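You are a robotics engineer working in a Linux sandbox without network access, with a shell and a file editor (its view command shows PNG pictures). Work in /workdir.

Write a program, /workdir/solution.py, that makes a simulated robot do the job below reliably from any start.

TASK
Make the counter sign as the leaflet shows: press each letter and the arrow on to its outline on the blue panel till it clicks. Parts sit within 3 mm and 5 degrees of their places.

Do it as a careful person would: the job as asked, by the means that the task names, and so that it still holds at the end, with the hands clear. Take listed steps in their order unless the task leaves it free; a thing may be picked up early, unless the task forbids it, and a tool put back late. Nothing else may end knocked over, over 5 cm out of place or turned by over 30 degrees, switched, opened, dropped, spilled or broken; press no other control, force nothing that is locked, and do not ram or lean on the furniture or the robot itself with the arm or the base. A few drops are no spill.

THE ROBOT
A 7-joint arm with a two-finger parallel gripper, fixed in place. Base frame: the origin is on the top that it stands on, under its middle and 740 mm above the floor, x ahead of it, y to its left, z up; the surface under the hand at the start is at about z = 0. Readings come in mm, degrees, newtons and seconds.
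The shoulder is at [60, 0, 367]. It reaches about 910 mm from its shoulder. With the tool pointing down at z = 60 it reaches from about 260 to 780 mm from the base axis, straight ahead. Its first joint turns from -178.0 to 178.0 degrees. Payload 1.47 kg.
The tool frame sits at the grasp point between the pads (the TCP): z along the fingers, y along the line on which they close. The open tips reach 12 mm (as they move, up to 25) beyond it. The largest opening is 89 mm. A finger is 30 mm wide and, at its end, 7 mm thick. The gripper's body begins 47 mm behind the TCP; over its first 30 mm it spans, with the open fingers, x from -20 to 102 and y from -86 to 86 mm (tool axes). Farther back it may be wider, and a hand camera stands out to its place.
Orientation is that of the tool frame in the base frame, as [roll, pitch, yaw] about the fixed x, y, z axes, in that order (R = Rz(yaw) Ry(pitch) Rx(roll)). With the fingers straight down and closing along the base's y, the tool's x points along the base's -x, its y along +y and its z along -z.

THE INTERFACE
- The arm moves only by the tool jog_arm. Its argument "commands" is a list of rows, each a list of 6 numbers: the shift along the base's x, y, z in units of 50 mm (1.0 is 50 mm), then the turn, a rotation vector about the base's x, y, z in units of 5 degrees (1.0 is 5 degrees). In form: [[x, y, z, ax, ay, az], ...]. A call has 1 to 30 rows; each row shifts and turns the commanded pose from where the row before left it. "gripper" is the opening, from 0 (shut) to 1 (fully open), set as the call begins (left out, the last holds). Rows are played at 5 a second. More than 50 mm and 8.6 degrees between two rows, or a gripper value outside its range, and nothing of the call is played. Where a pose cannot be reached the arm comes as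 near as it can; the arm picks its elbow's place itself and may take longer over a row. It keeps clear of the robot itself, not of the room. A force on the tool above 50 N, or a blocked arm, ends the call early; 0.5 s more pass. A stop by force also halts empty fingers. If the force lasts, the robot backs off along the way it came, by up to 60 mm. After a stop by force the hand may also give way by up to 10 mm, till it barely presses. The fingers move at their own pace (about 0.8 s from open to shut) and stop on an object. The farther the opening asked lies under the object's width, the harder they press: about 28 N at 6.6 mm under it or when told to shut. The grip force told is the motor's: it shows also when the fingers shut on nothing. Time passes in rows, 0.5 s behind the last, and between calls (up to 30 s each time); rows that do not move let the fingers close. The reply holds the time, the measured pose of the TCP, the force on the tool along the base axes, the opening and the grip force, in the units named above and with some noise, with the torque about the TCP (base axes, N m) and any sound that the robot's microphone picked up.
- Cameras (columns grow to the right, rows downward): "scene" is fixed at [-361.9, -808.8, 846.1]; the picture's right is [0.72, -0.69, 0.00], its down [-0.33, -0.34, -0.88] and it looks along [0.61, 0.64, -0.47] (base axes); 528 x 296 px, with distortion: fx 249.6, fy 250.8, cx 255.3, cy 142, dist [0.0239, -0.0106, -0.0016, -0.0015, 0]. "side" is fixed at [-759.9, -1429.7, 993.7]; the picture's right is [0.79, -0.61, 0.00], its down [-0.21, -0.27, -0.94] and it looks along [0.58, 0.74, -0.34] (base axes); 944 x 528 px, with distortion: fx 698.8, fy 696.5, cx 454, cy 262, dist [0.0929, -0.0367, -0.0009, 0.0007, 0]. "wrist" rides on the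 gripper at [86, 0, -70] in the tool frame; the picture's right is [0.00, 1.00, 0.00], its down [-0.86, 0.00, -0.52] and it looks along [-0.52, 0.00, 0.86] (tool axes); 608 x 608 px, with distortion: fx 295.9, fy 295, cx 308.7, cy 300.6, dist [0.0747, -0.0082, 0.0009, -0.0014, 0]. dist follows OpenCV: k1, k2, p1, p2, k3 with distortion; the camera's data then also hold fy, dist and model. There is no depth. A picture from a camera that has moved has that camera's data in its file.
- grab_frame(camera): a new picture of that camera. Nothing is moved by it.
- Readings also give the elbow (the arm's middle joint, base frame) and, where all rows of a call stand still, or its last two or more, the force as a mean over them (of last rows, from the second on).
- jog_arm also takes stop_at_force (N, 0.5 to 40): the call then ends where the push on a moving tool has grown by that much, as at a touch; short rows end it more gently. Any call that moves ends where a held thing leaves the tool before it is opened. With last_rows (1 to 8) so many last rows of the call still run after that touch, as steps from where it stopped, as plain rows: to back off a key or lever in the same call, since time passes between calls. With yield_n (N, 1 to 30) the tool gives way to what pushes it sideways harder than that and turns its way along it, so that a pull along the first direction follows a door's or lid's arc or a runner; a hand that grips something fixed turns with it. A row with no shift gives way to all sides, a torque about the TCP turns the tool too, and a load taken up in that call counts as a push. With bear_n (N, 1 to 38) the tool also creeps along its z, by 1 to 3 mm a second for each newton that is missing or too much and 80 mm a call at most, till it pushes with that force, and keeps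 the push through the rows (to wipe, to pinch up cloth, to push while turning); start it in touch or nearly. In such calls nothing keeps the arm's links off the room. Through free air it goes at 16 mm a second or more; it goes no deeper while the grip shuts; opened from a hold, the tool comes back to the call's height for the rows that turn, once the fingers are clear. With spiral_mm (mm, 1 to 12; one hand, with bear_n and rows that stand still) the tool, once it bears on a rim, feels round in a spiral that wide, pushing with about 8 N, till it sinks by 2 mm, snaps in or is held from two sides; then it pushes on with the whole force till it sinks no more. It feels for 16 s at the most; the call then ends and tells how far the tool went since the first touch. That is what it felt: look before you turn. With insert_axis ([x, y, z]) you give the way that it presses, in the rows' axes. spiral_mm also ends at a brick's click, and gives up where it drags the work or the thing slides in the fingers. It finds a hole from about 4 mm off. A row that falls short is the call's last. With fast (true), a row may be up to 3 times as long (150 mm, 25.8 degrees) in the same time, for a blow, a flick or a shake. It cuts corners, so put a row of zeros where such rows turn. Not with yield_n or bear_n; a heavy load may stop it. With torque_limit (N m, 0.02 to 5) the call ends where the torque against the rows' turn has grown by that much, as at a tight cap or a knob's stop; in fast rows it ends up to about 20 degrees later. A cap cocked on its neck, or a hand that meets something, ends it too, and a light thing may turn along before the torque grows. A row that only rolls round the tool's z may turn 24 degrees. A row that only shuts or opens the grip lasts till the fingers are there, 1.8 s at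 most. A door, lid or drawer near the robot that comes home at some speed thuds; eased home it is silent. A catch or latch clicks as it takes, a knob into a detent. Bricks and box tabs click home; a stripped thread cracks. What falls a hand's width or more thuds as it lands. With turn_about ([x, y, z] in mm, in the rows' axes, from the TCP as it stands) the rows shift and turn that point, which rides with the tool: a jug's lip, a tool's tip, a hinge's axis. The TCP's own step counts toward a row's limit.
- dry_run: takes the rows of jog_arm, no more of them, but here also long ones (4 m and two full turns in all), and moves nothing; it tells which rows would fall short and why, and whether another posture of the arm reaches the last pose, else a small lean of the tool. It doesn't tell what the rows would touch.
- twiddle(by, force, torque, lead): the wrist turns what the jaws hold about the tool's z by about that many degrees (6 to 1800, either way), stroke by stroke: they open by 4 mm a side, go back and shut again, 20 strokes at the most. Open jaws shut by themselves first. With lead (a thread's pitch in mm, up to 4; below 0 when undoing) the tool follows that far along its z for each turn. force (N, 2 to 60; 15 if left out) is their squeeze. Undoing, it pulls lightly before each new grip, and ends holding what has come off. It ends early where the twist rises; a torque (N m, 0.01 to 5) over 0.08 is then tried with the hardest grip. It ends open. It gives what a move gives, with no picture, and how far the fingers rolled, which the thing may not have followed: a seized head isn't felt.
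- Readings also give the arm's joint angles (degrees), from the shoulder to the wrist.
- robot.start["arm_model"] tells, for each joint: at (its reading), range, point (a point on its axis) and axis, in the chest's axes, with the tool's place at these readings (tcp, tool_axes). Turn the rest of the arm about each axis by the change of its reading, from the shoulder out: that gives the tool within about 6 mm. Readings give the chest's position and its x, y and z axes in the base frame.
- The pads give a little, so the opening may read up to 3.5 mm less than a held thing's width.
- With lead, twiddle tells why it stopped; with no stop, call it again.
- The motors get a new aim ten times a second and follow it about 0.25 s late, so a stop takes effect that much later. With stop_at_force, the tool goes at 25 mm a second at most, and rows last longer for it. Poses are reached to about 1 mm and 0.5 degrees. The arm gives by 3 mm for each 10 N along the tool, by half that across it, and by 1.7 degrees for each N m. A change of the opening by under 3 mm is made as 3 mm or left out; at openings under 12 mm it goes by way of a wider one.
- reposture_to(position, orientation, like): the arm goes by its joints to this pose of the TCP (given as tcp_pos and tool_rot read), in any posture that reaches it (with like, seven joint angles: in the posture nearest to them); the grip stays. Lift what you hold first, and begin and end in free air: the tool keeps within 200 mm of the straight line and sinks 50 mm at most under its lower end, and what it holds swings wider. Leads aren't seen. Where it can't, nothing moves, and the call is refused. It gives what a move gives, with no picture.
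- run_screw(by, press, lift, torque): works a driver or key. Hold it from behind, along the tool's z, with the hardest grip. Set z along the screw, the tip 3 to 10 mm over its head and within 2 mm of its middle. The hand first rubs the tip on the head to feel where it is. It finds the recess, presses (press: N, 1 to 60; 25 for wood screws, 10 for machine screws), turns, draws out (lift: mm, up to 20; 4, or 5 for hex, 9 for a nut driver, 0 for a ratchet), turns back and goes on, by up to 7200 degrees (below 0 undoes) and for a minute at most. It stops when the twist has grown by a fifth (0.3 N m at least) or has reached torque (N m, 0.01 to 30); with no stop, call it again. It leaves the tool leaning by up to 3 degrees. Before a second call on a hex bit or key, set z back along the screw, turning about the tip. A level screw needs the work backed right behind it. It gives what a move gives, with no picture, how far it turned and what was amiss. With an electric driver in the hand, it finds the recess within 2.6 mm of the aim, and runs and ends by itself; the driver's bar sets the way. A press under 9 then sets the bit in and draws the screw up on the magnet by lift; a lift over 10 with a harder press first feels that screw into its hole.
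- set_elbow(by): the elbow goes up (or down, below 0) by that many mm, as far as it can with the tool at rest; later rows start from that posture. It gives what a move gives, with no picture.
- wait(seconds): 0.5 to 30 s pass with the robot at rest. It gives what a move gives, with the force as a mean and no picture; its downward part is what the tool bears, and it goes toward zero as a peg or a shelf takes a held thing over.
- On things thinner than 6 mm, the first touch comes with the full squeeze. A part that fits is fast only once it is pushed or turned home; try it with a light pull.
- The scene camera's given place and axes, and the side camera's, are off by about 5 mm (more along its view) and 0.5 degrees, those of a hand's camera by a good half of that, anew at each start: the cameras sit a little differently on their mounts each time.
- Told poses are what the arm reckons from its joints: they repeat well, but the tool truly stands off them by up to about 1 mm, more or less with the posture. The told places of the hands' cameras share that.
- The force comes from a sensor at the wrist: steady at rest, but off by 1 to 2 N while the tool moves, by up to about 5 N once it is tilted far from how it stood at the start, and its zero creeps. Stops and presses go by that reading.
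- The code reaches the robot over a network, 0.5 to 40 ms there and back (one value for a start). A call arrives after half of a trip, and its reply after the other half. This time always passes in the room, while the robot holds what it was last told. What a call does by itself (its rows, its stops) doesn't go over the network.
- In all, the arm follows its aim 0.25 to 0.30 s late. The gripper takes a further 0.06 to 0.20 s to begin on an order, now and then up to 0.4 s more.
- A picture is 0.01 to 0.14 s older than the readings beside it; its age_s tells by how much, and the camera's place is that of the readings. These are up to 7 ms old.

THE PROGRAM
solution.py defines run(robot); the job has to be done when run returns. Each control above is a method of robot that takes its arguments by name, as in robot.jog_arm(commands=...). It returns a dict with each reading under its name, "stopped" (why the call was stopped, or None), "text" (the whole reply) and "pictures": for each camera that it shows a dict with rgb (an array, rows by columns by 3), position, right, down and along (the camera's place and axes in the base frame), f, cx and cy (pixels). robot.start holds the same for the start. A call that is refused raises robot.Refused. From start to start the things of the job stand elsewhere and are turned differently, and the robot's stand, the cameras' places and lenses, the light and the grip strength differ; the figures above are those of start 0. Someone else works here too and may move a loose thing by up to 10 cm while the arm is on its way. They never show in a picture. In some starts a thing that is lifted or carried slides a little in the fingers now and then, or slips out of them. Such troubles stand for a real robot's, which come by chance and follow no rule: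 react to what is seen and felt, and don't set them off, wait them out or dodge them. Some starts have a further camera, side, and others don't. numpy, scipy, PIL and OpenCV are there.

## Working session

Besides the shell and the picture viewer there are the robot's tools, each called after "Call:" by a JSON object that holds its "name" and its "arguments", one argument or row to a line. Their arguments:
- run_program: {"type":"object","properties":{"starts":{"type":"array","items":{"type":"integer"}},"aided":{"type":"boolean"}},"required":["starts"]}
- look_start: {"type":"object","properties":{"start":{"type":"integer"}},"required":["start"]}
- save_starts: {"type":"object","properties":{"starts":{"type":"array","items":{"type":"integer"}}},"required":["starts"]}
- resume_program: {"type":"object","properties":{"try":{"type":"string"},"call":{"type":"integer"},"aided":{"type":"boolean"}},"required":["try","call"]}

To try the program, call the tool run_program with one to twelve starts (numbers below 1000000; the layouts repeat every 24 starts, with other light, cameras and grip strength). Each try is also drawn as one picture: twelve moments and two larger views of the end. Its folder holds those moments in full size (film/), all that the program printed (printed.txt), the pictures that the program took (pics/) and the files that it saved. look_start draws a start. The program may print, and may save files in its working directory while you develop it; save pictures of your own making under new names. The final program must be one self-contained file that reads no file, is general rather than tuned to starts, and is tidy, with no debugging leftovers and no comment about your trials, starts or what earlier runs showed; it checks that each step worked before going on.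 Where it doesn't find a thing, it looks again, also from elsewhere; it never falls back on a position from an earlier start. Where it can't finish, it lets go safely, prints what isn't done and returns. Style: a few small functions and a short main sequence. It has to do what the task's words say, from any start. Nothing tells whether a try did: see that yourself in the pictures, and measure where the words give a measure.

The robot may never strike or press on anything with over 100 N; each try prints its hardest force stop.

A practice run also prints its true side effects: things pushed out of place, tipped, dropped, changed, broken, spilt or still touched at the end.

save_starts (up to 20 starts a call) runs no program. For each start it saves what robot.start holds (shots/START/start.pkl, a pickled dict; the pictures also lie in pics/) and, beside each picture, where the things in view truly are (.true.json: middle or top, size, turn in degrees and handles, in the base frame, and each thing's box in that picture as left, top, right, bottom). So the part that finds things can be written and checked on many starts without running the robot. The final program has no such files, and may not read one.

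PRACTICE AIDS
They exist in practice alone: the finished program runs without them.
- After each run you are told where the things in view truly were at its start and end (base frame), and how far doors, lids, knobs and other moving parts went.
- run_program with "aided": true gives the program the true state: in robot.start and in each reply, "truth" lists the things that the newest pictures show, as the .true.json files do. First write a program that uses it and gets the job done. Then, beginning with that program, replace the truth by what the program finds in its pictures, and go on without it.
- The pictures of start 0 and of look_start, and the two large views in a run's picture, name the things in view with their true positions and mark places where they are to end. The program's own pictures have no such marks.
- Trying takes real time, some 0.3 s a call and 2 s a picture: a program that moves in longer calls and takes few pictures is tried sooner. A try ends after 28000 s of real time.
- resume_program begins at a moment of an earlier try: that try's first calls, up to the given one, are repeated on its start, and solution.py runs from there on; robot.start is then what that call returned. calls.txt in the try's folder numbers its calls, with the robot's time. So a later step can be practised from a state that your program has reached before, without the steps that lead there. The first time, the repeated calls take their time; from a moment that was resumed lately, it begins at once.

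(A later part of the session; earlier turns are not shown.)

```bash
cd /workdir && cat parts/d_find.py parts/e_arm.py
```

```text
# ---------------------------------------------------------------- finding

CHART, CHART_HALF, CELL = shift(300), 800, 4.0      # a map of all that the arm can reach
CHART_POINTS = carry(CHART, np.mgrid[0:1, -800:801:CELL, -800:801:CELL][::-1, 0].transpose(1, 2, 0))
LEAFLET_FACE = carry(shift(y=-97) @ spin(63), grid(np.linspace(-195, 195, 27), np.linspace(15, 280, 18), [0]))
SURE, LIKELY, FAINT = 0.72, 0.58, 0.43              # shares of a thing's edges that the picture bears out


@dataclass(eq=False)
class Part:
    name: str
    place: np.ndarray
    match: float
    near: bool = False      # seen from close by


def chart(view, image, z):
    return view.flatten(np.where(view.hand > 0, np.nan, image), CHART @ shift(z=z), CHART_HALF, CELL)


def box_means(image, yaw, *boxes):
    """At each cell of a chart, the weighted sum of its means over turned boxes (left, right, front, back, weight)."""
    x, y, _ = carry(spin(z=-yaw), np.mgrid[0:1, -260:261:CELL, -260:261:CELL][::-1, 0].T).T
    kernel = np.zeros(x.shape, np.float32)
    for left, right, front, back, weight in boxes:
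        inside = (x > left) & (x < right) & (y > front) & (y < back)
        kernel[inside] += weight / inside.sum()
    return cv2.filter2D(np.float32(image), -1, kernel, borderType=cv2.BORDER_CONSTANT)


def best_place(scores, yaw, z):
    _, best, _, (column, row) = cv2.minMaxLoc(scores)
    return shift(*CHART_POINTS[row, column, :2], z) @ spin(z=yaw), best


def search_panel(view, done):
    """The panel's face anywhere in a picture, and its match."""
    blue, (x, y) = np.nan_to_num(chart(view, view.blue, PANEL_TOP), nan=0.3), PANEL_HALF
    boxes = (-x, x, -y, y, 1), (-x - 16, x + 16, -y - 16, y + 16, -1)
    found = [best_place(box_means(blue, yaw, *boxes), yaw, PANEL_TOP) for yaw in range(0, 180, 4)]
    found.sort(key=lambda entry: -entry[1])
    fits = [fit_panel(view, done, place @ spin(z=half)) for place, _ in found[:3] for half in (0, 180)]
    return max(fits, key=lambda fit: fit[1])


def printed_face(views, leaflet):
    """How much the pictures show a printed page where this leaflet's face would be, up to 1."""
    facing = [view for view in views if carry(inverse(leaflet), view.eye[:3, 3]) @ (0, -0.89, 0.45) > 150]
    pixels = [view.pixels(carry(leaflet, LEAFLET_FACE))[None] for view in facing]
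    seen = np.vstack([np.zeros((1, 3))] + [view.read(cv2.merge([view.blue, view.table, view.hand]), at)[0]
                                           for view, at in zip(facing, pixels)])
    blue, table, _ = seen[seen[:, 2] == 0].mean(0)
    return min(blue / 0.12, 1) - 3 * table


def bare_table(views):
    return np.nan_to_num([chart(view, view.table, 0) for view in views]).max(0)


def search_leaflet(views, panel):
    """The leaflet near the panel, and its score: its footprint is paper from all sides, with bare table before it."""
    bare = bare_table(views)
    paper = np.array([chart(view, np.clip(2.5 * view.white / view.level - 1.7, 0, 1), 0) for view in views])
    paper = (1 - bare) * np.nansum(paper, 0) / np.maximum(np.isfinite(paper).sum(0), 1)
    to_panel, found = panel[:3, 3] - CHART_POINTS, []
    for yaw in range(0, 360, 3):
        scores = box_means(paper, yaw, (-210, 210, -97, 97, 1.5)) + box_means(
            bare, yaw, (-210, 210, -117, -97, 0.6), (-230, -210, -97, -57, 0.2), (210, 230, -97, -57, 0.2),
            (-210, 210, -97, -57, -1), (-210, 210, -97, 97, -1))
        near = (to_panel @ spin(z=yaw)[:3, 1] < -140) & (np.linalg.norm(to_panel, axis=2) < 500)
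        place, score = best_place(scores * near, yaw, 0)
        found.append((place, score + printed_face(views, place)))
    return max(found, key=lambda entry: entry[1])


def in_sight(view, points, leaflet):
    """Which points the picture shows, hidden neither by the hand nor by the leaflet."""
    paths = np.linspace(points, view.eye[:3, 3], 40).reshape(-1, 3)
    clear = leaflet_distance(paths, leaflet).reshape(40, -1).min(0) > 8
    return clear & (view.read(view.hand, view.pixels(points)[None])[0] < 0.5)


def kin(name):
    """The parts that have this one's colour."""
    return ["arrow"] if name == "arrow" else list("PAYHER")


def spots(view, panel, leaflet):
    """Small white or yellow things on the table: where each is, and the parts that it could be."""
    on_table = ndimage.gaussian_filter(np.nan_to_num(chart(view, view.table, 0)), 70 / CELL) > 0.08
    on_table |= np.linalg.norm(CHART_POINTS - panel[:3, 3], axis=2) < 350
    found = []
    for image, share, names in ((view.white, 1.05, kin("P")), (view.yellow, 0.45, kin("arrow"))):
        mask = np.nan_to_num(chart(view, np.float32(image > share * view.level), BOARD_TOP + HALF + 4))
        heaps = ndimage.gaussian_filter(mask, 13 / CELL) - ndimage.gaussian_filter(mask, 30 / CELL)
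        tops = (heaps > 0.13) & (heaps == ndimage.maximum_filter(heaps, 13)) & on_table
        points = CHART_POINTS[tops] + (0, 0, BOARD_TOP + HALF)
        found += [(point, names) for point in points if in_sight(view, point[None], leaflet)[0]]
    return found


def merit(part):
    """A shape that explains more edges wins, as an R over the P in it; a tilt has to earn its keep."""
    doubt = np.interp(slant(part.place), [4, 6, 30, 40, 70, 80], [0, 0.04, 0.04, 0.1, 0.1, 0])
    return (part.match - 0.45 - doubt) * len(prism_edges(part.name)[0]) ** 0.8


def solid_part(view, name, place, match):
    """The part that a fit stands for: printed outlines are none, and a side with sockets is the back."""
    blue, sockets, back = read_face(view, name, place)
    if sockets == (0 if back else 2) and name in SYMMETRY:
        place = place @ SYMMETRY[name]
    return Part(name, place, match if blue < 0.3 else 0)


def name_part(view, point, names, known=(), wanted=None):
    """The part that fits best at a point: turned as a known one was, lying or leaning, or the wanted one any way."""
    as_before = [part.place[:3, :3] for part in known]
    as_before += [max(LYING + OVERTURNED[:45], key=lambda flat: np.sum(flat * turn)) for turn in as_before]
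    fits = []
    for rotations in filter(None, (as_before, LYING, LEANING)):
        fits += [solid_part(view, name, *fit) for name in names for fit in match_part(view, name, point, rotations)]
        best = max(fits, key=merit)
        if best.match > SURE:
            names = [best.name]
        if best.match > 0.85:
            break
    for rotations, middle in ((OVERTURNED, point), (STEEP, point + (0, 0, 7))):
        if wanted and max(fits, key=merit).match < SURE:
            fits += [solid_part(view, wanted, *fit) for fit in match_part(view, wanted, middle, rotations, keep=8)]
    return max(fits, key=merit)


def solve_mount(sights):
    """The camera's offset on its mount that makes these (view, panel) pairs agree; the panel; the worst miss."""
    first = levelled(sights[0][1], PANEL_TOP)

    def panel(unknown):
        return first @ shift(*unknown[6:8]) @ spin(z=unknown[8])

    def misses(unknown):
        seen = [view.told @ twist(unknown[:6]) @ inverse(view.eye) @ place for view, place in sights]
        return np.hstack([unknown[:6] / (4, 4, 4, 0.3, 0.3, 0.3),
                          *(untwist(inverse(panel(unknown)) @ place) / (0.4, 0.4, 0.4, 0.1, 0.1, 0.1) for place in seen)])

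    result = least_squares(misses, np.zeros(9))
    return twist(result.x[:6]), panel(result.x), np.abs(result.fun).max()

# ---------------------------------------------------------------- the arm

SHOULDER = np.array([60.0, 0.0, 367.0])
MAST = np.array([-100.0, 175.0])
UPPER_ARM, FOREARM, WRIST_OFFSET, HAND_LENGTH = 297.7, 351.2, 76.0, 247.0
FLIP = spin(180)            # turns an upright frame into one with the fingers down
OPEN = 88.9
CAMERA = np.array([86.0, 0.0, -70.0])
CARRY, HIGH = 42.0, 380.0   # heights that clear all that lies about, and all that stands


class Trouble(Exception):
    """A step did not work out; the message says which."""


def cheapest(options, missing):
    """The option of least cost out of (option, cost) pairs."""
    option, cost = min(options, key=lambda pair: pair[1], default=(None, np.inf))
    if cost == np.inf:
        raise Trouble(missing)
    return option


def tip_length(width):
    """How far the fingertips reach beyond the TCP at an opening."""
    return np.interp(width, [0, 13, 27, 40, 51, 59, 71, 89], [24.8, 25.2, 25, 24, 22.7, 21.1, 18.4, 12.3])


@lru_cache(999)
def finger_points(width):
    tips = grid(np.linspace(-15, 15, 9), [0, 3.3, 6.5], [0, -6, -13, -20])
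    backs = grid(np.linspace(-15, 15, 5), [0, 12.5], [-20, -32, -45])
    finger = np.vstack([tips, backs, grid([-18, 0, 18], [20], [-45])]) + (0, width / 2, tip_length(width))
    return np.vstack([finger, finger * (1, -1, 1)])


BODY = np.vstack([grid([-22, 0, 22], np.linspace(-86, 86, 7), [-47, -77]),
                  grid([-40, 0, 40], np.linspace(-60, 60, 5), [-85, -120, -160]),
                  grid([50, 75, 102], [-45, 0, 45], [-47, -75, -105])])


def hand_points(width):
    return np.vstack([finger_points(width)[::2], BODY])


def azimuth(point):
    return np.degrees(np.arctan2(point[1], point[0] - SHOULDER[0]))


def tool_pose(point, roll=0.0, lean=0.0):
    """Fingers down at a point, leaning outward by `lean`; at roll 0 the camera is on the far side."""
    return shift(*point) @ spin(z=azimuth(point)) @ spin(y=-lean) @ spin(z=roll) @ FLIP


def lookout(way, lean):
    """A pose high above everything, towards an azimuth."""
    return tool_pose(carry(shift(SHOULDER[0]) @ spin(z=way), [460, 0, HIGH]), 0, lean)


def attitude(tool):
    """A tool's lean (a rotation vector) and roll, seen from the shoulder."""
    upright = spin(z=-azimuth(tool[:3, 3])) @ tool @ FLIP
    roll = heading(upright)
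    return untwist(upright @ spin(z=-roll))[3:], roll


def limbs(tool):
    """Wrist and elbow for a tool pose with the elbow up, and the wrist's distance from the shoulder."""
    flange = carry(tool, [0, 0, -HAND_LENGTH])
    outward = unit((flange - SHOULDER) * (1, 1, 0))
    wrist = flange - WRIST_OFFSET * unit(outward - tool[:3, 2] * (outward @ tool[:3, 2]))
    span = np.linalg.norm(wrist - SHOULDER)
    line, foot = (wrist - SHOULDER) / span, (span ** 2 + UPPER_ARM ** 2 - FOREARM ** 2) / (2 * span)
    rise = np.sqrt(max(UPPER_ARM ** 2 - foot ** 2, 0)) * unit(np.array([0, 0, 1]) - line * line[2])
    return wrist, SHOULDER + foot * line + rise, span


def plain_posture(tool):
    """Rough joint angles for a tool pose with the elbow straight above."""
    wrist, elbow, _ = limbs(tool)
    outward = spin(z=azimuth(tool[:3, 3]))[:3, 0]
    upper, fore, hand = (np.degrees(np.arctan2(link @ outward, link[2]))
                         for link in (elbow - SHOULDER, wrist - elbow, tool[:3, 2]))
    upper, fore = upper - 10.2, fore % 360 + 12.8
    return np.array([azimuth(tool[:3, 3]), upper, 0, fore - upper, 0, hand % 360 - fore, -attitude(tool)[1]])


def strain(tool):
    """How awkward a pose is for the arm; infinite where it is out of reach."""
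    span, (lean, roll) = limbs(tool)[2], attitude(tool)
    if not 140 < span < 646 or abs(roll) > 168:
        return np.inf
    excess = [(span - 600) / 40, (190 - span) / 18, (abs(lean[0]) - 32) / 4, -plain_posture(tool)[5] / 10]
    return (np.linalg.norm(lean) / 20) ** 2 + (roll / 130) ** 4 + np.sum(np.maximum(excess, 0) ** 2)


def box_distance(points, low, high):
    beyond = np.maximum(np.subtract(low, points), np.subtract(points, high))
    return np.linalg.norm(np.maximum(beyond, 0), axis=1) + np.minimum(beyond.max(1), 0)


def leaflet_distance(points, leaflet):
    """The leaflet is a wedge whose printed face looks along its -y."""
    x, y, z = carry(inverse(leaflet), points).T
    return np.maximum.reduce([np.abs(x) - 210, z - 265, y - 97, -97 - y, 0.451 * z - 0.893 * (y + 97)])


def stand_distance(points):
    column = np.hypot(*(points - SHOULDER)[:, :2].T) - 66
    return np.minimum(box_distance(points, (-135, -125, 68), (135, 225, 100)), column)


def clearance(tool, hand, leaflet):
    """Spare room, beyond the safety margins, between the arm and the leaflet, the robot's stand or the table."""
    hand, flange, (wrist, elbow, _) = carry(tool, hand), carry(tool, [0, 0, -HAND_LENGTH]), limbs(tool)
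    arm = np.vstack([np.linspace(carry(tool, [0, 0, -130]), flange, 4), np.linspace(flange, wrist, 3),
                     np.linspace(wrist, elbow, 6)])
    return min(stand_distance(hand).min() - 5, wrist[2] - 100, np.linalg.norm(elbow[:2] - MAST) - 135,
               leaflet_distance(hand, leaflet).min() - 20, leaflet_distance(arm, leaflet).min() - 70)


def lowest(tool, hand):
    return carry(tool, hand)[:, 2].min()


def sweep(first, last, stride, curved=False):
    """Poses from one to another, a row apart, rolling the way that the wrist can; straight or round the shoulder."""
    ends = []
    for tool in (first, last):
        x, y, z = tool[:3, 3]
        place = (azimuth((x, y)), np.hypot(x - SHOULDER[0], y)) if curved else (x, y)
        ends.append(np.hstack([place, z, *attitude(tool)]))
    for count in (1, 2, 3, 4, 6, 8, 10, 13, 16, 20, 25, 30, 40, 60):
        poses = []
        for a, b, z, *lean, roll in np.linspace(*ends, count + 1):
            point = carry(spin(z=a), [b, 0, z]) + (SHOULDER[0], 0, 0) if curved else (a, b, z)
            poses.append(shift(*point) @ spin(z=azimuth(point)) @ spin(*lean) @ spin(z=roll) @ FLIP)
        if all(close(*pair, stride, 8) for pair in zip(poses, poses[1:])):
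            break
    return poses[1:]


def routes(first, last, hand, leaflet, stride):
    """The ways between two poses that are clear of everything, low ones first."""
    least = min(0, clearance(first, hand, leaflet) - 2, clearance(last, hand, leaflet) - 2)
    floor = min(CARRY, lowest(first, hand), lowest(last, hand)) - 3
    tightest = min(170, limbs(first)[2], limbs(last)[2]) - 12
    for height, curved in product((0, 80, 120, 170, 240, 320), (False, True)):
        raised = [shift(z=max(0, height - tool[2, 3])) @ tool for tool in (first, last)]
        across = sweep(*raised, stride, curved)
        if height and limbs(raised[1])[2] > 640:
            across = [tool for tool in across if limbs(tool)[2] <= 640] or [raised[0]]
        up = sweep(first, raised[0], stride) if height > first[2, 3] else []
        poses = up + across + (sweep(across[-1], last, stride) if height > last[2, 3] else [])
        if all(tightest < limbs(tool)[2] < 648 and clearance(tool, hand, leaflet) >= least
               and lowest(tool, hand) >= floor for tool in poses):
            yield poses


class Arm:
    """The robot, moved by poses."""

    def __init__(self, robot):
        self.robot, self.mount, self.clicks = robot, np.eye(4), 0
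        self.hold = None        # the tool's pose in the frame of the part that it holds
        self.stuck = False      # the last way could not be followed to its end
        self.focus = SHOULDER   # where the part in work was last known to be
        self.note(robot.start)

    def note(self, reply):
        self.tool = pose(Rotation.from_euler("xyz", reply["tool_rot"], degrees=True).as_matrix(), reply["tcp_pos"])
        self.width, self.force = reply["gripper_width"], np.array(reply["force"])
        self.elbow, self.joints = np.array(reply["elbow"]), np.array(reply["joint angles"])
        self.clicks += len(re.findall(r"heard:.*(?:snap|click)", reply["text"]))
        if self.hold is not None:
            self.focus = (self.tool @ inverse(self.hold))[:3, 3]
            if self.width < 8 or "left the tool" in (reply["stopped"] or ""):
                self.hold, self.stuck = None, False
                raise Trouble("the part slipped out of the fingers")
        return reply

    def call(self, control, **arguments):
        try:
            return getattr(self.robot, control)(**arguments)
        except self.robot.Refused as refusal:
            raise Trouble(f"the robot refused a move ({refusal})") from refusal

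    def shape(self):
        """Points on the hand and on what it holds, in the tool's frame."""
        load = [] if self.hold is None else carry(inverse(self.hold), grid([-24, 24], [-26, 26], [-HALF, HALF]))
        return np.vstack([hand_points(self.width), *load])

    def rows(self, poses):
        return np.round([[*((last - first)[:3, 3] / 50), *(untwist(last @ inverse(first))[3:] / 5)]
                         for first, last in zip([self.tool, *poses], poses)], 5).tolist()

    def play(self, poses, **options):
        """Move through poses; True if the move was stopped."""
        return bool(self.note(self.call("jog_arm", commands=self.rows(poses), **options))["stopped"])

    def line(self, goal, step=20.0, **options):
        """Move straight to a near pose; True if the move was stopped."""
        six = untwist(inverse(self.tool) @ goal)
        count = min(int(max(np.linalg.norm(six[:3]) / step, np.linalg.norm(six[3:]) / 6)) + 1, 30)
        return self.play([self.tool @ twist(six * (k + 1) / count) for k in range(count)], **options)

    def rise(self, height):
        """Go straight up till all of the hand and its load is at least this high."""
        self.line(shift(z=max(0, height - lowest(self.tool, self.shape()))) @ self.tool, 14)

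    def descend(self, goal, height, step, force):
        """Come straight down on to a pose from a height above it, stopping at a touch."""
        heights = np.linspace(height, 0, int(height / step) + 2)
        return self.play([shift(z=z) @ goal for z in heights], stop_at_force=force)

    def reaches(self, poses):
        """Whether the arm could move through these poses."""
        some = poses[::-len(poses) // 30][::-1]
        return "fall short" not in self.call("dry_run", commands=self.rows(some))["text"]

    def way_to(self, goal, leaflet):
        """A clear way to a pose, if possible one that the robot knows it can follow."""
        ways = []
        for poses in islice(routes(self.tool, goal, self.shape(), leaflet, 45 if self.hold is None else 30), 5):
            if self.reaches(poses):
                return poses
            ways.append(poses)
        return cheapest(((poses, len(poses)) for poses in ways), "there is no clear way")

    def travel(self, goal, leaflet):
        """Go to a pose clear of everything, keeping the elbow above the arm and the joints unwound."""
        if self.hold is None and (self.stuck or np.abs(self.joints[[2, 4]]).max() > 65):
            self.look_out(np.clip(azimuth(self.tool[:3, 3]), -90, 90), 0)
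        self.stuck = True
        poses = self.way_to(goal, leaflet)
        for piece in np.array_split(poses, len(poses) // 9 + 1):
            if self.play(list(piece)):
                raise Trouble("the arm was stopped on its way")
            if np.linalg.norm(self.elbow - limbs(self.tool)[1]) > 70:
                self.note(self.call("set_elbow", by=250))
            if not close(self.tool, piece[-1], 4, 2):
                self.line(piece[-1])
            if not close(self.tool, piece[-1], 20, 8):
                raise Trouble("a pose is out of reach")
        self.stuck = False

    def look_out(self, way, lean):
        """Go straight up and then by the joints to a lookout, ending with the elbow straight above."""
        if self.tool[2, 3] < HIGH - 10:
            self.line(shift(z=HIGH - self.tool[2, 3]) @ self.tool, 40)
        tool = lookout(way, lean)
        angles = Rotation.from_matrix(tool[:3, :3]).as_euler("xyz", degrees=True)
        self.note(self.call("reposture_to", position=tool[:3, 3].tolist(), orientation=angles.tolist(),
                            like=plain_posture(tool).tolist()))

    def grip(self, width):
        self.hold = None
        self.play([self.tool], gripper=float(np.clip(width / OPEN, 0, 1)))

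    def look(self):
        return View(self.call("grab_frame", camera="wrist")["pictures"]["wrist"], self.mount)
```

```bash
cd /workdir && cat parts/f_plan.py parts/g_job.py
```

```text
# ---------------------------------------------------------------- planning

TIP_RISE = 3.0              # of the fingertips above a part's back
GAPE = 14.0                 # how much wider than a part the fingers open to take it
HOVER = 55.0
MIRROR_Z, MIRROR_Y = np.diag([1, 1, -1, 1]), np.diag([1, -1, 1, 1])


@dataclass(eq=False)
class Pinch:
    tool: np.ndarray        # in the part's frame
    width: float
    cost: float
    turn: float             # of the closing line against the part


def pinch_at(rim, angle, lean, offset):
    """The pinch of a rim whose closing line is turned by `angle`, or None where the pads would find no hold."""
    low_corner = (-15 * np.sign(lean), 0, 0)
    tips = shift(offset, 0, TIP_RISE - HALF) @ spin(y=-lean) @ FLIP @ shift(*np.negative(low_corner))
    covered = []
    for z, margin in ((HALF, -2), (HALF - 7, 1.5)):
        x, _, beyond = carry(inverse(tips), rim + (0, 0, z)).T
        covered.append((np.abs(x) < 15 - margin) & (beyond < -margin))
    if not covered[1].any():
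        return None
    low, high = rim[covered[0], 1].min(), rim[covered[0], 1].max()
    near, far = (rim[covered[1] & (np.abs(rim[:, 1] - side) < 0.5), 0] for side in (low, high))
    if not (near.size and far.size and 11 < high - low < 66):
        return None
    lever = min(near.max() - far.min(), far.max() - near.min())
    middle = (max(near.min(), far.min()) + min(near.max(), far.max())) / 2
    insecure = 2.5 * np.exp(-lever / 4) + (middle / 25) ** 2 + ((tips[0, 3] - middle) / 25) ** 2
    hidden = (min(lean, 0) / 18) ** 2 + 3 * (high - low < 25)
    tool = spin(z=angle) @ shift(y=(low + high) / 2) @ tips @ shift(z=-tip_length(high - low))
    return Pinch(tool, high - low, insecure + hidden, angle) if lever > -3 else None


@lru_cache(None)
def pinches(name):
    """The best hold on a part's rim for each closing line and each lean about that line."""
    rim, found = along_loops(SHAPES[name][:1], 0.5, 0)[0], []
    for angle, lean in product(range(0, 360, 6), (-32, -24, -12, 0, 12, 22, 32, 42, 52, 62)):
        turned = carry(spin(z=-angle), rim)
        holds = list(filter(None, (pinch_at(turned, angle, lean, offset) for offset in range(-26, 27, 2))))
        found += sorted(holds, key=lambda hold: hold.cost)[:1]
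    return found


def holds_for(part):
    """The pinches from a part's upper side, each moved up as far as keeps the fingertips off the table."""
    found = []
    for pinch in pinches(part.name):
        upper, back = (np.eye(4), np.eye(4)) if tilt(part.place) < 90 else (MIRROR_Z, MIRROR_Y)
        tool = part.place @ upper @ pinch.tool @ back
        lift = np.clip(3 - min(lowest(tool, finger_points(pinch.width + gape)) for gape in (0, GAPE)), 0, 4.5)
        found.append(Pinch(upper @ shift(z=lift) @ pinch.tool @ back, pinch.width, pinch.cost + 0.3 * lift, pinch.turn))
    return found


def tippings(name, hold, width):
    """Poses in which to let go a part held by its back, with costs: the farther over and the lower, the better."""
    for angle in (64, 72, 80, 88, -64, -72, -80, -88):
        place = spin(*angle * unit(hold[:3, 1] * (1, 1, 0)))
        place = shift(z=-lowest(place, corners(name))) @ place
        if tilt(place @ hold @ FLIP) < 66:
            fall = max(0, 17 - lowest(place @ hold, BODY), 6 - lowest(place @ hold, finger_points(width + GAPE)))
            yield shift(z=fall) @ place, (angle / 25) ** 2 - 6 + (fall / 12) ** 2


def hand_room(tool, width, others, panel):
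    """The least distance from the hand, at this opening, to the panel or any of the other parts."""
    fingers, body = carry(tool, finger_points(width)), carry(tool, BODY)
    room = box_distance(carry(inverse(panel), fingers), (*-PANEL_HALF, -50), (*PANEL_HALF, -2)).min()
    for other in others:
        local, apart = carry(inverse(other.place), fingers), body - other.place[:3, 3]
        room = min(room, np.maximum(-depth_in(other.name, local), np.abs(local[:, 2]) - HALF).min(),
                   np.maximum(np.hypot(*apart[:, :2].T) - 45, apart[:, 2] - 20).min())
    return room


def seated_parts(panel, step):
    """What stands on the panel beside a step's place: the parts before it, and studs where the later ones go."""
    return [Part(STEPS[other][0], panel @ seat(other) @ shift(z=0 if other < step else STUD - 2 * HALF - 2), 1)
            for other in range(len(STEPS)) if other != step]


def effort(tool, width, others, panel, leaflet):
    """The cost of coming down to a pose with the fingers among other parts; infinite where it can't be done."""
    above, hand = shift(z=HOVER) @ tool, hand_points(width)
    cost = max(strain(tool), strain(above))
    if cost == np.inf or lowest(tool, BODY) < 13 or lowest(tool, hand) < 2:
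        return np.inf
    room, spare = hand_room(tool, width, others, panel), min(clearance(at, hand, leaflet) for at in (tool, above))
    if room < 1 or spare < -12:
        return np.inf
    return cost + (max(5 - room, 0) / 2) ** 2 + (max(10 - spare, 0) / 10) ** 2


def pokes(point):
    """Tool poses that put the end of the shut fingers on a point, each with the cost of its lean."""
    for roll, lean in product(range(-160, 161, 10), (-20, -12, -6, 0, 6, 12, 20, 30)):
        tool = tool_pose(point, roll, lean)
        tips = carry(tool, finger_points(0))
        end = tips[tips[:, 2] < tips[:, 2].min() + 0.5].mean(0)
        yield shift(*(point - end)) @ tool, np.abs(tool[2, :2]) @ (25, 12)


def viewpoints(point, distance, rolls, leaflet):
    """Tool poses from which the camera sees a point above the fingertips, each with its cost."""
    spot = CAMERA + distance * carry(spin(y=-20), [0, 0, 1])
    for roll, lean in product(rolls, (-15, 0, 12, 25, 38)):
        tool = tool_pose(point, roll, lean) @ shift(*-spot)
        sight = np.linspace(point, carry(tool, CAMERA), 15)
        if strain(tool) < np.inf and leaflet_distance(sight, leaflet).min() > 25 and lowest(tool, hand_points(0)) > 60:
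            spare = clearance(tool, hand_points(OPEN), leaflet)
            if spare > 0:
                yield tool, strain(tool) + max(30 - spare, 0) / 30


def turning(first, last):
    """The cost of rolling the hand from one pose to another."""
    return abs(attitude(first)[1] - attitude(last)[1]) / 300


# ---------------------------------------------------------------- the bench and what lies on it

SURVEYS = [(24, (72, 24, -24, -72)), (10, (-96, -48, 0, 48, 96))]       # lean, and azimuths
ALL_ROLLS = range(-150, 151, 25)
RIM = np.array([(0, 0, 0), (30, 0, 0), (-30, 0, 0), (0, 30, 0), (0, -30, 0)])
NEAR = 330.0                # the camera sees a part well from within this distance


class Bench:
    """What is known of the things on the table, kept up to date by looking."""

    def __init__(self, arm):
        self.arm, self.panel, self.leaflet, self.bare = arm, None, None, None
        self.loose, self.done = [], 0
        self.viewed = []        # the last poses that pictures were taken from
        self.source = SHOULDER  # where the last part was first taken from

    def survey(self):
        """Look round from high above for the panel and the leaflet; calibrate the camera; note the loose parts."""
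        arm, views, fits = self.arm, [], []
        for lean, azimuths in SURVEYS:
            for way in sorted(azimuths, reverse=azimuth(arm.tool[:3, 3]) > 0):
                arm.look_out(way, lean)
                views.append(arm.look())
                fits.append(search_panel(views[-1], self.done))
            self.panel, match = max(fits, key=lambda fit: fit[1])
            self.leaflet, score = search_leaflet(views, self.panel)
            if match > LIKELY and score > 2.1:
                break
        else:
            raise Trouble("the panel or the leaflet is not to be seen")
        surveyed = self.panel
        self.calibrate()
        for view in views:
            view.eye = view.told @ arm.mount
            self.scan(view, 650)
        self.bare, self.leaflet = bare_table(views), search_leaflet(views, surveyed)[0]

    def calibrate(self):
        """Find how the camera sits on its mount from views of the panel at three rolls."""
        sights = []
        for rolls in 3 * [range(-130, -69, 15), range(-30, 31, 15), range(70, 131, 15)]:
            view = self.see_panel(rolls)
            sights = [*sights[-2:], (view, fit_panel(view, self.done, self.panel, (10, 10, 10, 2, 2, 5))[0])]
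            if len(sights) == 3:
                mount, panel, miss = solve_mount(sights)
                log('mount', untwist(mount), miss)
                if miss < 4:
                    self.arm.mount, self.panel = mount, panel
                    return
        raise Trouble("the views of the panel do not agree")

    def view(self, point, distance=240, rolls=ALL_ROLLS):
        """A picture of a point from a handy side not used lately, or None if the camera can't get there."""
        arm = self.arm
        for far in (distance, distance + 80, distance + 160):
            options = [(tool, cost + turning(arm.tool, tool) + 2 * sum(close(tool, old, 70, 40) for old in self.viewed))
                       for tool, cost in viewpoints(point, far, rolls, self.leaflet)]
            if options:
                if arm.hold is None and arm.width < OPEN - 5:
                    arm.grip(OPEN)
                self.viewed.append(cheapest(options, "no view"))
                arm.travel(self.viewed[-1], self.leaflet)
                return arm.look()
        return None

    def track_panel(self, view):
        """Update the panel's place from a picture; False if the picture does not show it there."""
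        place, match = fit_panel(view, self.done, self.panel)
        log('panel', untwist(place), match)
        if match > LIKELY:
            self.panel = levelled(place, place[2, 3])
        return match > LIKELY

    def see_panel(self, rolls=ALL_ROLLS):
        """A picture of the whole panel, wherever it has been moved."""
        for distance, sides in ((260, rolls), (360, rolls), (360, ALL_ROLLS), (360, ALL_ROLLS)):
            view = self.view(self.panel[:3, 3], distance, sides)
            if view is not None:
                self.panel = max((self.panel, LIKELY), search_panel(view, self.done), key=lambda fit: fit[1])[0]
                if self.track_panel(view):
                    return view
        raise Trouble("the panel is not to be seen")

    def scan(self, view, reach, wanted=None):
        """Renew the loose parts within reach of the camera that a picture shows."""
        def distance(point):
            return np.linalg.norm(point - view.eye[:3, 3])

        def plain(point):
            return distance(point) < reach and in_sight(view, point + RIM, self.leaflet).all()

        def taken(point):
            parts = [part.place for part in self.loose] + [self.panel @ seat(step) for step in range(self.done)]
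            return any(np.linalg.norm((place[:3, 3] - point)[:2]) < 33 for place in parts)

        shown = [part for part in self.loose if plain(part.place[:3, 3])]
        self.loose = [part for part in self.loose if part not in shown]
        looks = [(part.place[:3, 3], kin(part.name), [part]) for part in shown]
        for point, names, known in looks + [(*spot, []) for spot in spots(view, self.panel, self.leaflet)]:
            if distance(point) < reach and not taken(point):
                part = name_part(view, point, names, known, wanted if plain(point) else None)
                enough = FAINT if slant(part.place) > 70 else LIKELY       # a part on its rim shows few edges
                part.near = distance(point) < NEAR and plain(part.place[:3, 3]) and part.match > enough
                log('  scan', part.name, untwist(part.place), round(tilt(part.place)), round(part.match, 2), part.near, len(known))
                if part.match > (enough if known else FAINT) and not taken(part.place[:3, 3]):
                    self.loose.append(part)

    def inspect(self, point, wanted):
        """Look from close by at the table round a point."""
        view = self.view(np.array([*point[:2], BOARD_TOP + HALF]))
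        if view is not None:
            self.scan(view, NEAR, wanted)

    def candidates(self, name):
        """The loose parts of this shape, those near the last place of work first."""
        return sorted((part for part in self.loose if part.name == name),
                      key=lambda part: np.linalg.norm(part.place[:3, 3] - self.arm.focus) + 1000 * (part.match < LIKELY))

    def places_to_look(self, name):
        for _ in range(2):
            yield from (part.place[:3, 3] for part in self.candidates(name))
            yield from (self.arm.focus, self.arm.focus, self.panel[:3, 3])
            yield from (part.place[:3, 3] for part in list(self.loose) if not part.near)
            for radius, way in product((250, 420), range(0, 360, 45)):
                yield carry(self.panel @ spin(z=way), [radius, 0, 0])

    def find(self, name):
        """A loose part of this shape, seen from close by."""
        found, places = [part for part in self.candidates(name)[:1] if part.near], self.places_to_look(name)
        while not found:
            point = next(places, None)
            if point is None:
                raise Trouble("it is not to be found")
            self.inspect(point, name)
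            found = [part for part in self.candidates(name) if part.near]
        return found[0]

    def seat(self):
        """Where the next part is to sit."""
        return self.panel @ seat(self.done)

    def effort(self, tool, width, spared=None):
        """The cost of coming down to a pose among all that is on the bench, but for one part."""
        others = [part for part in self.loose if part is not spared] + seated_parts(self.panel, self.done)
        return effort(tool, width, others, self.panel, self.leaflet)

    def free_points(self):
        """Points on the bare table where a part can be laid down and comfortably picked up again, near ones first."""
        points = CHART_POINTS[::8, ::8][ndimage.distance_transform_edt(self.bare > 0.5)[::8, ::8] * CELL > 70]
        radii = np.linalg.norm((points - SHOULDER)[:, :2], axis=1)
        beside = box_distance(carry(inverse(self.panel), points), (*-PANEL_HALF, -50), (*PANEL_HALF, 50))
        points = points[(radii > 300) & (radii < 620) & (beside > 70) & (leaflet_distance(points, self.leaflet) > 150)]
        points = [point for point in points if all(np.linalg.norm(part.place[:3, 3] - point) > 90 for part in self.loose)]
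        return sorted(points, key=lambda point: np.linalg.norm(point - self.arm.tool[:3, 3]))


# ---------------------------------------------------------------- the work

SET_GAPE = 7.0              # how much the fingers open to let go
HIGH_HOVER, LOW_HOVER = CARRY - PANEL_TOP, STUD + 4
STANDING = 80.0             # a height that clears a part on its rim
GIVE = np.array([0.15, 0.15, 0.3])      # of the arm, in mm a newton


def choose_pinch(bench, part, tried):
    """The best pinch for taking a part: one that can also seat it or, if its back is up, turn it over."""
    def cost(pinch):
        taking = bench.effort(part.place @ pinch.tool, pinch.width + GAPE, part)
        if taking == np.inf:
            return taking
        if tilt(part.place) > 90:
            onward = min([35, *(cost + (tilt(place @ pinch.tool @ FLIP) / 25) ** 2
                                for place, cost in tippings(part.name, pinch.tool, pinch.width))])
        else:
            onward = min(bench.effort(bench.seat() @ pinch.tool, pinch.width + SET_GAPE, part) + 0.5 * pinch.cost, 7)
        repeats = sum(abs(wrap(pinch.turn - turn)) < 20 for turn in tried)
        return taking + pinch.cost + onward + 2 * repeats + turning(bench.arm.tool, part.place @ pinch.tool)

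    return cheapest(((pinch, cost(pinch)) for pinch in holds_for(part)), "there is no way to take hold of it")


def topple(bench, part):
    """Push a part that stands on its edge over on to its back."""
    arm, facing = bench.arm, unit(part.place[:3, 2] * (1, 1, 0))
    top = (*part.place[:2, 3], 26 + np.clip(lowest(part.place, corners(part.name)), 0, PANEL_TOP))
    before, behind = shift(*32 * facing), shift(*-10 * facing)
    tool = cheapest(((tool, cost + bench.effort(before @ tool, 0) + bench.effort(behind @ tool, 0, part)
                      + 10 * abs(tool[:3, 0] @ facing)) for tool, cost in pokes(top)), "there is no way to lay it flat")
    bench.loose = [other for other in bench.loose if other is not part]
    arm.rise(STANDING)
    arm.grip(0)
    arm.travel(shift(z=STANDING - top[2]) @ before @ tool, bench.leaflet)
    if not arm.descend(before @ tool, STANDING - top[2], 4, 4):
        arm.line(behind @ tool, 4, stop_at_force=4)
    arm.line(shift(z=30) @ arm.tool)


def approach(bench, name, tried):
    """Hover over a part until a picture confirms where it lies; gives the part and the pinch."""
    arm, sightings = bench.arm, 0
    for _ in range(8):
        part = bench.find(name)
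        arm.focus = part.place[:3, 3]
        if slant(part.place) > 70:
            topple(bench, part)
            raise Trouble("it stood on its edge")
        pinch = choose_pinch(bench, part, tried)
        log('pinch', pinch.turn, slant(pinch.tool), pinch.width, pinch.cost, attitude(part.place @ pinch.tool))
        above = shift(z=HOVER) @ part.place @ pinch.tool
        tried.append(pinch.turn)
        if sightings and close(arm.tool, above, 15, 9):
            return part, pinch
        arm.travel(above, bench.leaflet)
        if sightings > 1:
            return part, pinch
        tried.pop()
        arm.grip(max(pinch.width + GAPE, 62))
        seen = name_part(arm.look(), part.place[:3, 3], kin(name), [part])
        log('hover', seen.name, untwist(seen.place), round(tilt(seen.place)), seen.match, *gap(seen.place, part.place))
        if seen.name == name and seen.match > LIKELY:
            part.place, sightings = seen.place, sightings + 1
        else:
            part.near, sightings = False, 0
    raise Trouble("it does not stay where it is seen")


def pick(bench, name, tried):
    """Take a part of this shape and lift it; `tried` collects the turns of the pinches used."""
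    arm = bench.arm
    part, pinch = approach(bench, name, tried)
    grasp = part.place @ pinch.tool
    if len(tried) == 1:
        bench.source = part.place[:3, 3]
    if not arm.reaches([grasp]):
        raise Trouble("it is out of reach")
    arm.line(shift(z=30) @ grasp, gripper=(pinch.width + GAPE) / OPEN)
    arm.grip(pinch.width + GAPE)
    if arm.descend(grasp, 27, 4, 5):
        arm.line(shift(z=1) @ arm.tool)
    log('grasp off', untwist(inverse(grasp) @ arm.tool))
    if not close(arm.tool, grasp, 7, 5):
        raise Trouble("the fingers met something beside it")
    arm.grip(0)
    log('width', arm.width, pinch.width)
    if abs(arm.width - pinch.width) > 7 or arm.width < 8:
        arm.grip(max(arm.width, pinch.width) + SET_GAPE)
        raise Trouble("the fingers did not close on it")
    arm.hold = inverse(part.place) @ arm.tool
    bench.loose.remove(part)
    arm.rise(CARRY)


def measure_hold(arm, view, name):
    """See how the part sits in the fingers now."""
    expected = Part(name, arm.tool @ inverse(arm.hold), 1)
    place, match = fit_part(view, name, expected.place, 6)
    if match < SURE:
        part = name_part(view, expected.place[:3, 3], [name], [expected])
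        place, match = max((place, match + 0.05), (part.place, part.match), key=lambda fit: fit[1])
    log('held', untwist(inverse(expected.place) @ place), match)
    if match < 0.5:
        raise Trouble("it is not seen in the fingers")
    arm.hold = inverse(place) @ arm.tool


def line_up(bench, name):
    """Bring the held part just over its studs, by pictures that show both."""
    arm, height = bench.arm, HIGH_HOVER
    for _ in range(8):
        goal = bench.seat() @ arm.hold
        if bench.effort(goal, arm.width + SET_GAPE) == np.inf:
            raise Trouble("it cannot be seated as it is held")
        arm.travel(shift(z=height) @ goal, bench.leaflet)
        view = arm.look()
        measure_hold(arm, view, name)
        if not bench.track_panel(view):
            arm.rise(CARRY)
            bench.see_panel()
        log('lineup', height, *gap(goal, bench.seat() @ arm.hold))
        if height == LOW_HOVER and close(goal, bench.seat() @ arm.hold, 2, 2):
            return
        height = LOW_HOVER if close(goal, bench.seat() @ arm.hold, 7, 7) else HIGH_HOVER
        if height == HIGH_HOVER:
            arm.rise(CARRY - 2)
    raise Trouble("it could not be lined up with its outline")


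def set_on_studs(bench, name):
    """Lower the held part on to its studs, feeling for them if need be, and let go."""
    arm = bench.arm
    line_up(bench, name)
    goal = bench.seat() @ arm.hold
    arm.line(shift(z=LOW_HOVER - 1) @ goal)
    arm.descend(shift(z=-1.5) @ goal, LOW_HOVER, 1.5, 8)
    log('set', untwist(inverse(bench.seat()) @ arm.tool @ inverse(arm.hold)))
    if (arm.tool - goal)[2, 3] > STUD - 2.3:
        arm.play(3 * [arm.tool], bear_n=9, spiral_mm=3, insert_axis=[0, 0, -1])
        log('spiral', untwist(inverse(bench.seat()) @ arm.tool @ inverse(arm.hold)))
    if (arm.tool - goal)[2, 3] > STUD - 2.3:
        raise Trouble("it did not go on to its studs")
    arm.grip(arm.width + SET_GAPE)
    arm.line(shift(z=HOVER) @ arm.tool)


def on_seat(bench, view, step):
    """Whether a picture shows a step's part on its outline, face up."""
    name, place = STEPS[step][0], bench.panel @ seat(step)
    part = solid_part(view, name, *fit_part(view, name, place, 3))
    x, y, z, *turns = untwist(inverse(place) @ part.place)
    log('offset', step, untwist(inverse(place) @ part.place), part.match)
    return part.match > 0.45 and np.hypot(x, y) < 3 and z < 5 and np.linalg.norm(turns) < 6


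def press(bench, name):
    """Press the part with the shut fingertips, harder and harder and straight down, till it clicks."""
    arm, clicks = bench.arm, bench.arm.clicks
    touch = cheapest(((tool, cost + effort(tool, 0, [], bench.panel, bench.leaflet) + turning(arm.tool, tool))
                      for tool, cost in pokes(carry(bench.seat(), [*PRESS_POINTS[name], HALF]))),
                     "there is no way to press it")
    arm.grip(0)
    arm.travel(shift(z=25) @ touch, bench.leaflet)
    arm.descend(shift(z=-1) @ touch, 22, 3, 5)
    log('touch', untwist(inverse(touch) @ arm.tool), tilt(touch @ FLIP))
    for _ in range(20):
        if arm.clicks > clicks or abs((arm.tool - touch)[2, 3]) > 5:
            break
        step = GIVE * (*arm.force[:2], -np.clip(45 - arm.force[2], 2.5, 8))
        if arm.play([shift(*step * share) @ arm.tool for share in (0.5, 1)]):
            break
    log('pressed', untwist(inverse(touch) @ arm.tool), arm.force, arm.clicks - clicks)
    arm.line(shift(z=HOVER + 10) @ arm.tool)


def press_home(bench, name, clicks):
    """See that the part is on its outline, and press it unless more than `clicks` have been heard."""
    for _ in range(3):
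        bench.arm.grip(OPEN)
        view = bench.arm.look()
        if not bench.track_panel(view):
            view = bench.see_panel()
        if not on_seat(bench, view, bench.done):
            raise Trouble("it does not sit on its studs")
        if bench.arm.clicks == clicks:
            press(bench, name)
        if bench.arm.clicks > clicks:
            return
    raise Trouble("it did not click")


def resting_ways(name, hold, width):
    """How a held part may be left on the table, with costs: flat or, if it is held by its back, tipped over."""
    ways = [(shift(z=HALF), 0)] if hold[2, 2] < 0 else [(shift(z=HALF) @ FLIP, 40), *tippings(name, hold, width)]
    return [(spin(z=yaw) @ place, cost) for (place, cost), yaw in product(ways, range(0, 360, 20))]


def lay_down(bench, name):
    """Lay the held part on a free patch of the table, turning it face up if it can."""
    arm, points = bench.arm, bench.free_points()[:90:3]
    tools = ((shift(*point) @ place @ arm.hold, cost)
             for point, (place, cost) in product(points, resting_ways(name, arm.hold, arm.width)))
    goal = cheapest(((tool, cost + bench.effort(tool, arm.width + GAPE) + gap(arm.tool, tool)[0] / 300
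                      + turning(arm.tool, tool)) for tool, cost in tools), "there is no room to lay it down")
    log('lay', untwist(goal @ inverse(arm.hold)), tilt(goal @ inverse(arm.hold)), attitude(goal))
    arm.travel(shift(z=CARRY) @ goal, bench.leaflet)
    arm.descend(shift(z=-4) @ goal, CARRY, 4, 4)
    place = arm.tool @ inverse(arm.hold)
    arm.grip(arm.width + GAPE)
    if slant(place) > 60:
        topple(bench, Part(name, shift(z=-lowest(place, corners(name))) @ place, 1))


def recover(bench, name):
    """After trouble: lay down what the hand holds, lift the hand clear, and see how things lie there."""
    arm = bench.arm
    for tries_left in (3, 2, 1, 0):
        try:
            if arm.hold is not None and tries_left > 1:
                arm.rise(CARRY)
                lay_down(bench, name)
            elif arm.hold is not None:
                arm.line(shift(z=-lowest(arm.tool, arm.shape())) @ arm.tool, 4, stop_at_force=4)
                arm.grip(arm.width + GAPE)
            arm.rise(CARRY + 20)
            return bench.inspect(arm.focus, name)
        except Trouble as trouble:
            print(f"{name}: {trouble}")


def fit_step(bench, name):
    """Get the next part home, trying again after any trouble."""
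    tried, bench.viewed, bench.arm.focus = [], [], bench.source
    for _ in range(12):
        try:
            pick(bench, name, tried)
            clicks = bench.arm.clicks
            set_on_studs(bench, name)
            return press_home(bench, name, clicks)
        except Trouble as trouble:
            print(f"{name}: {trouble}")
            recover(bench, name)
    raise Trouble(f"{name} could not be fitted")


def run(robot):
    bench = Bench(Arm(robot))
    try:
        bench.survey()
        for name, _, _ in STEPS:
            fit_step(bench, name)
            bench.done += 1
        view = bench.see_panel()
        missing = [STEPS[step][0] for step in range(len(STEPS)) if not on_seat(bench, view, step)]
        print(f"Not seen in place: {', '.join(missing)}" if missing else "The sign is made: all parts have clicked home.")
    except Trouble as trouble:
        print(f"Stopped: {trouble}. Not done: {', '.join(name for name, _, _ in STEPS[bench.done:]) or 'the last look'}")
```

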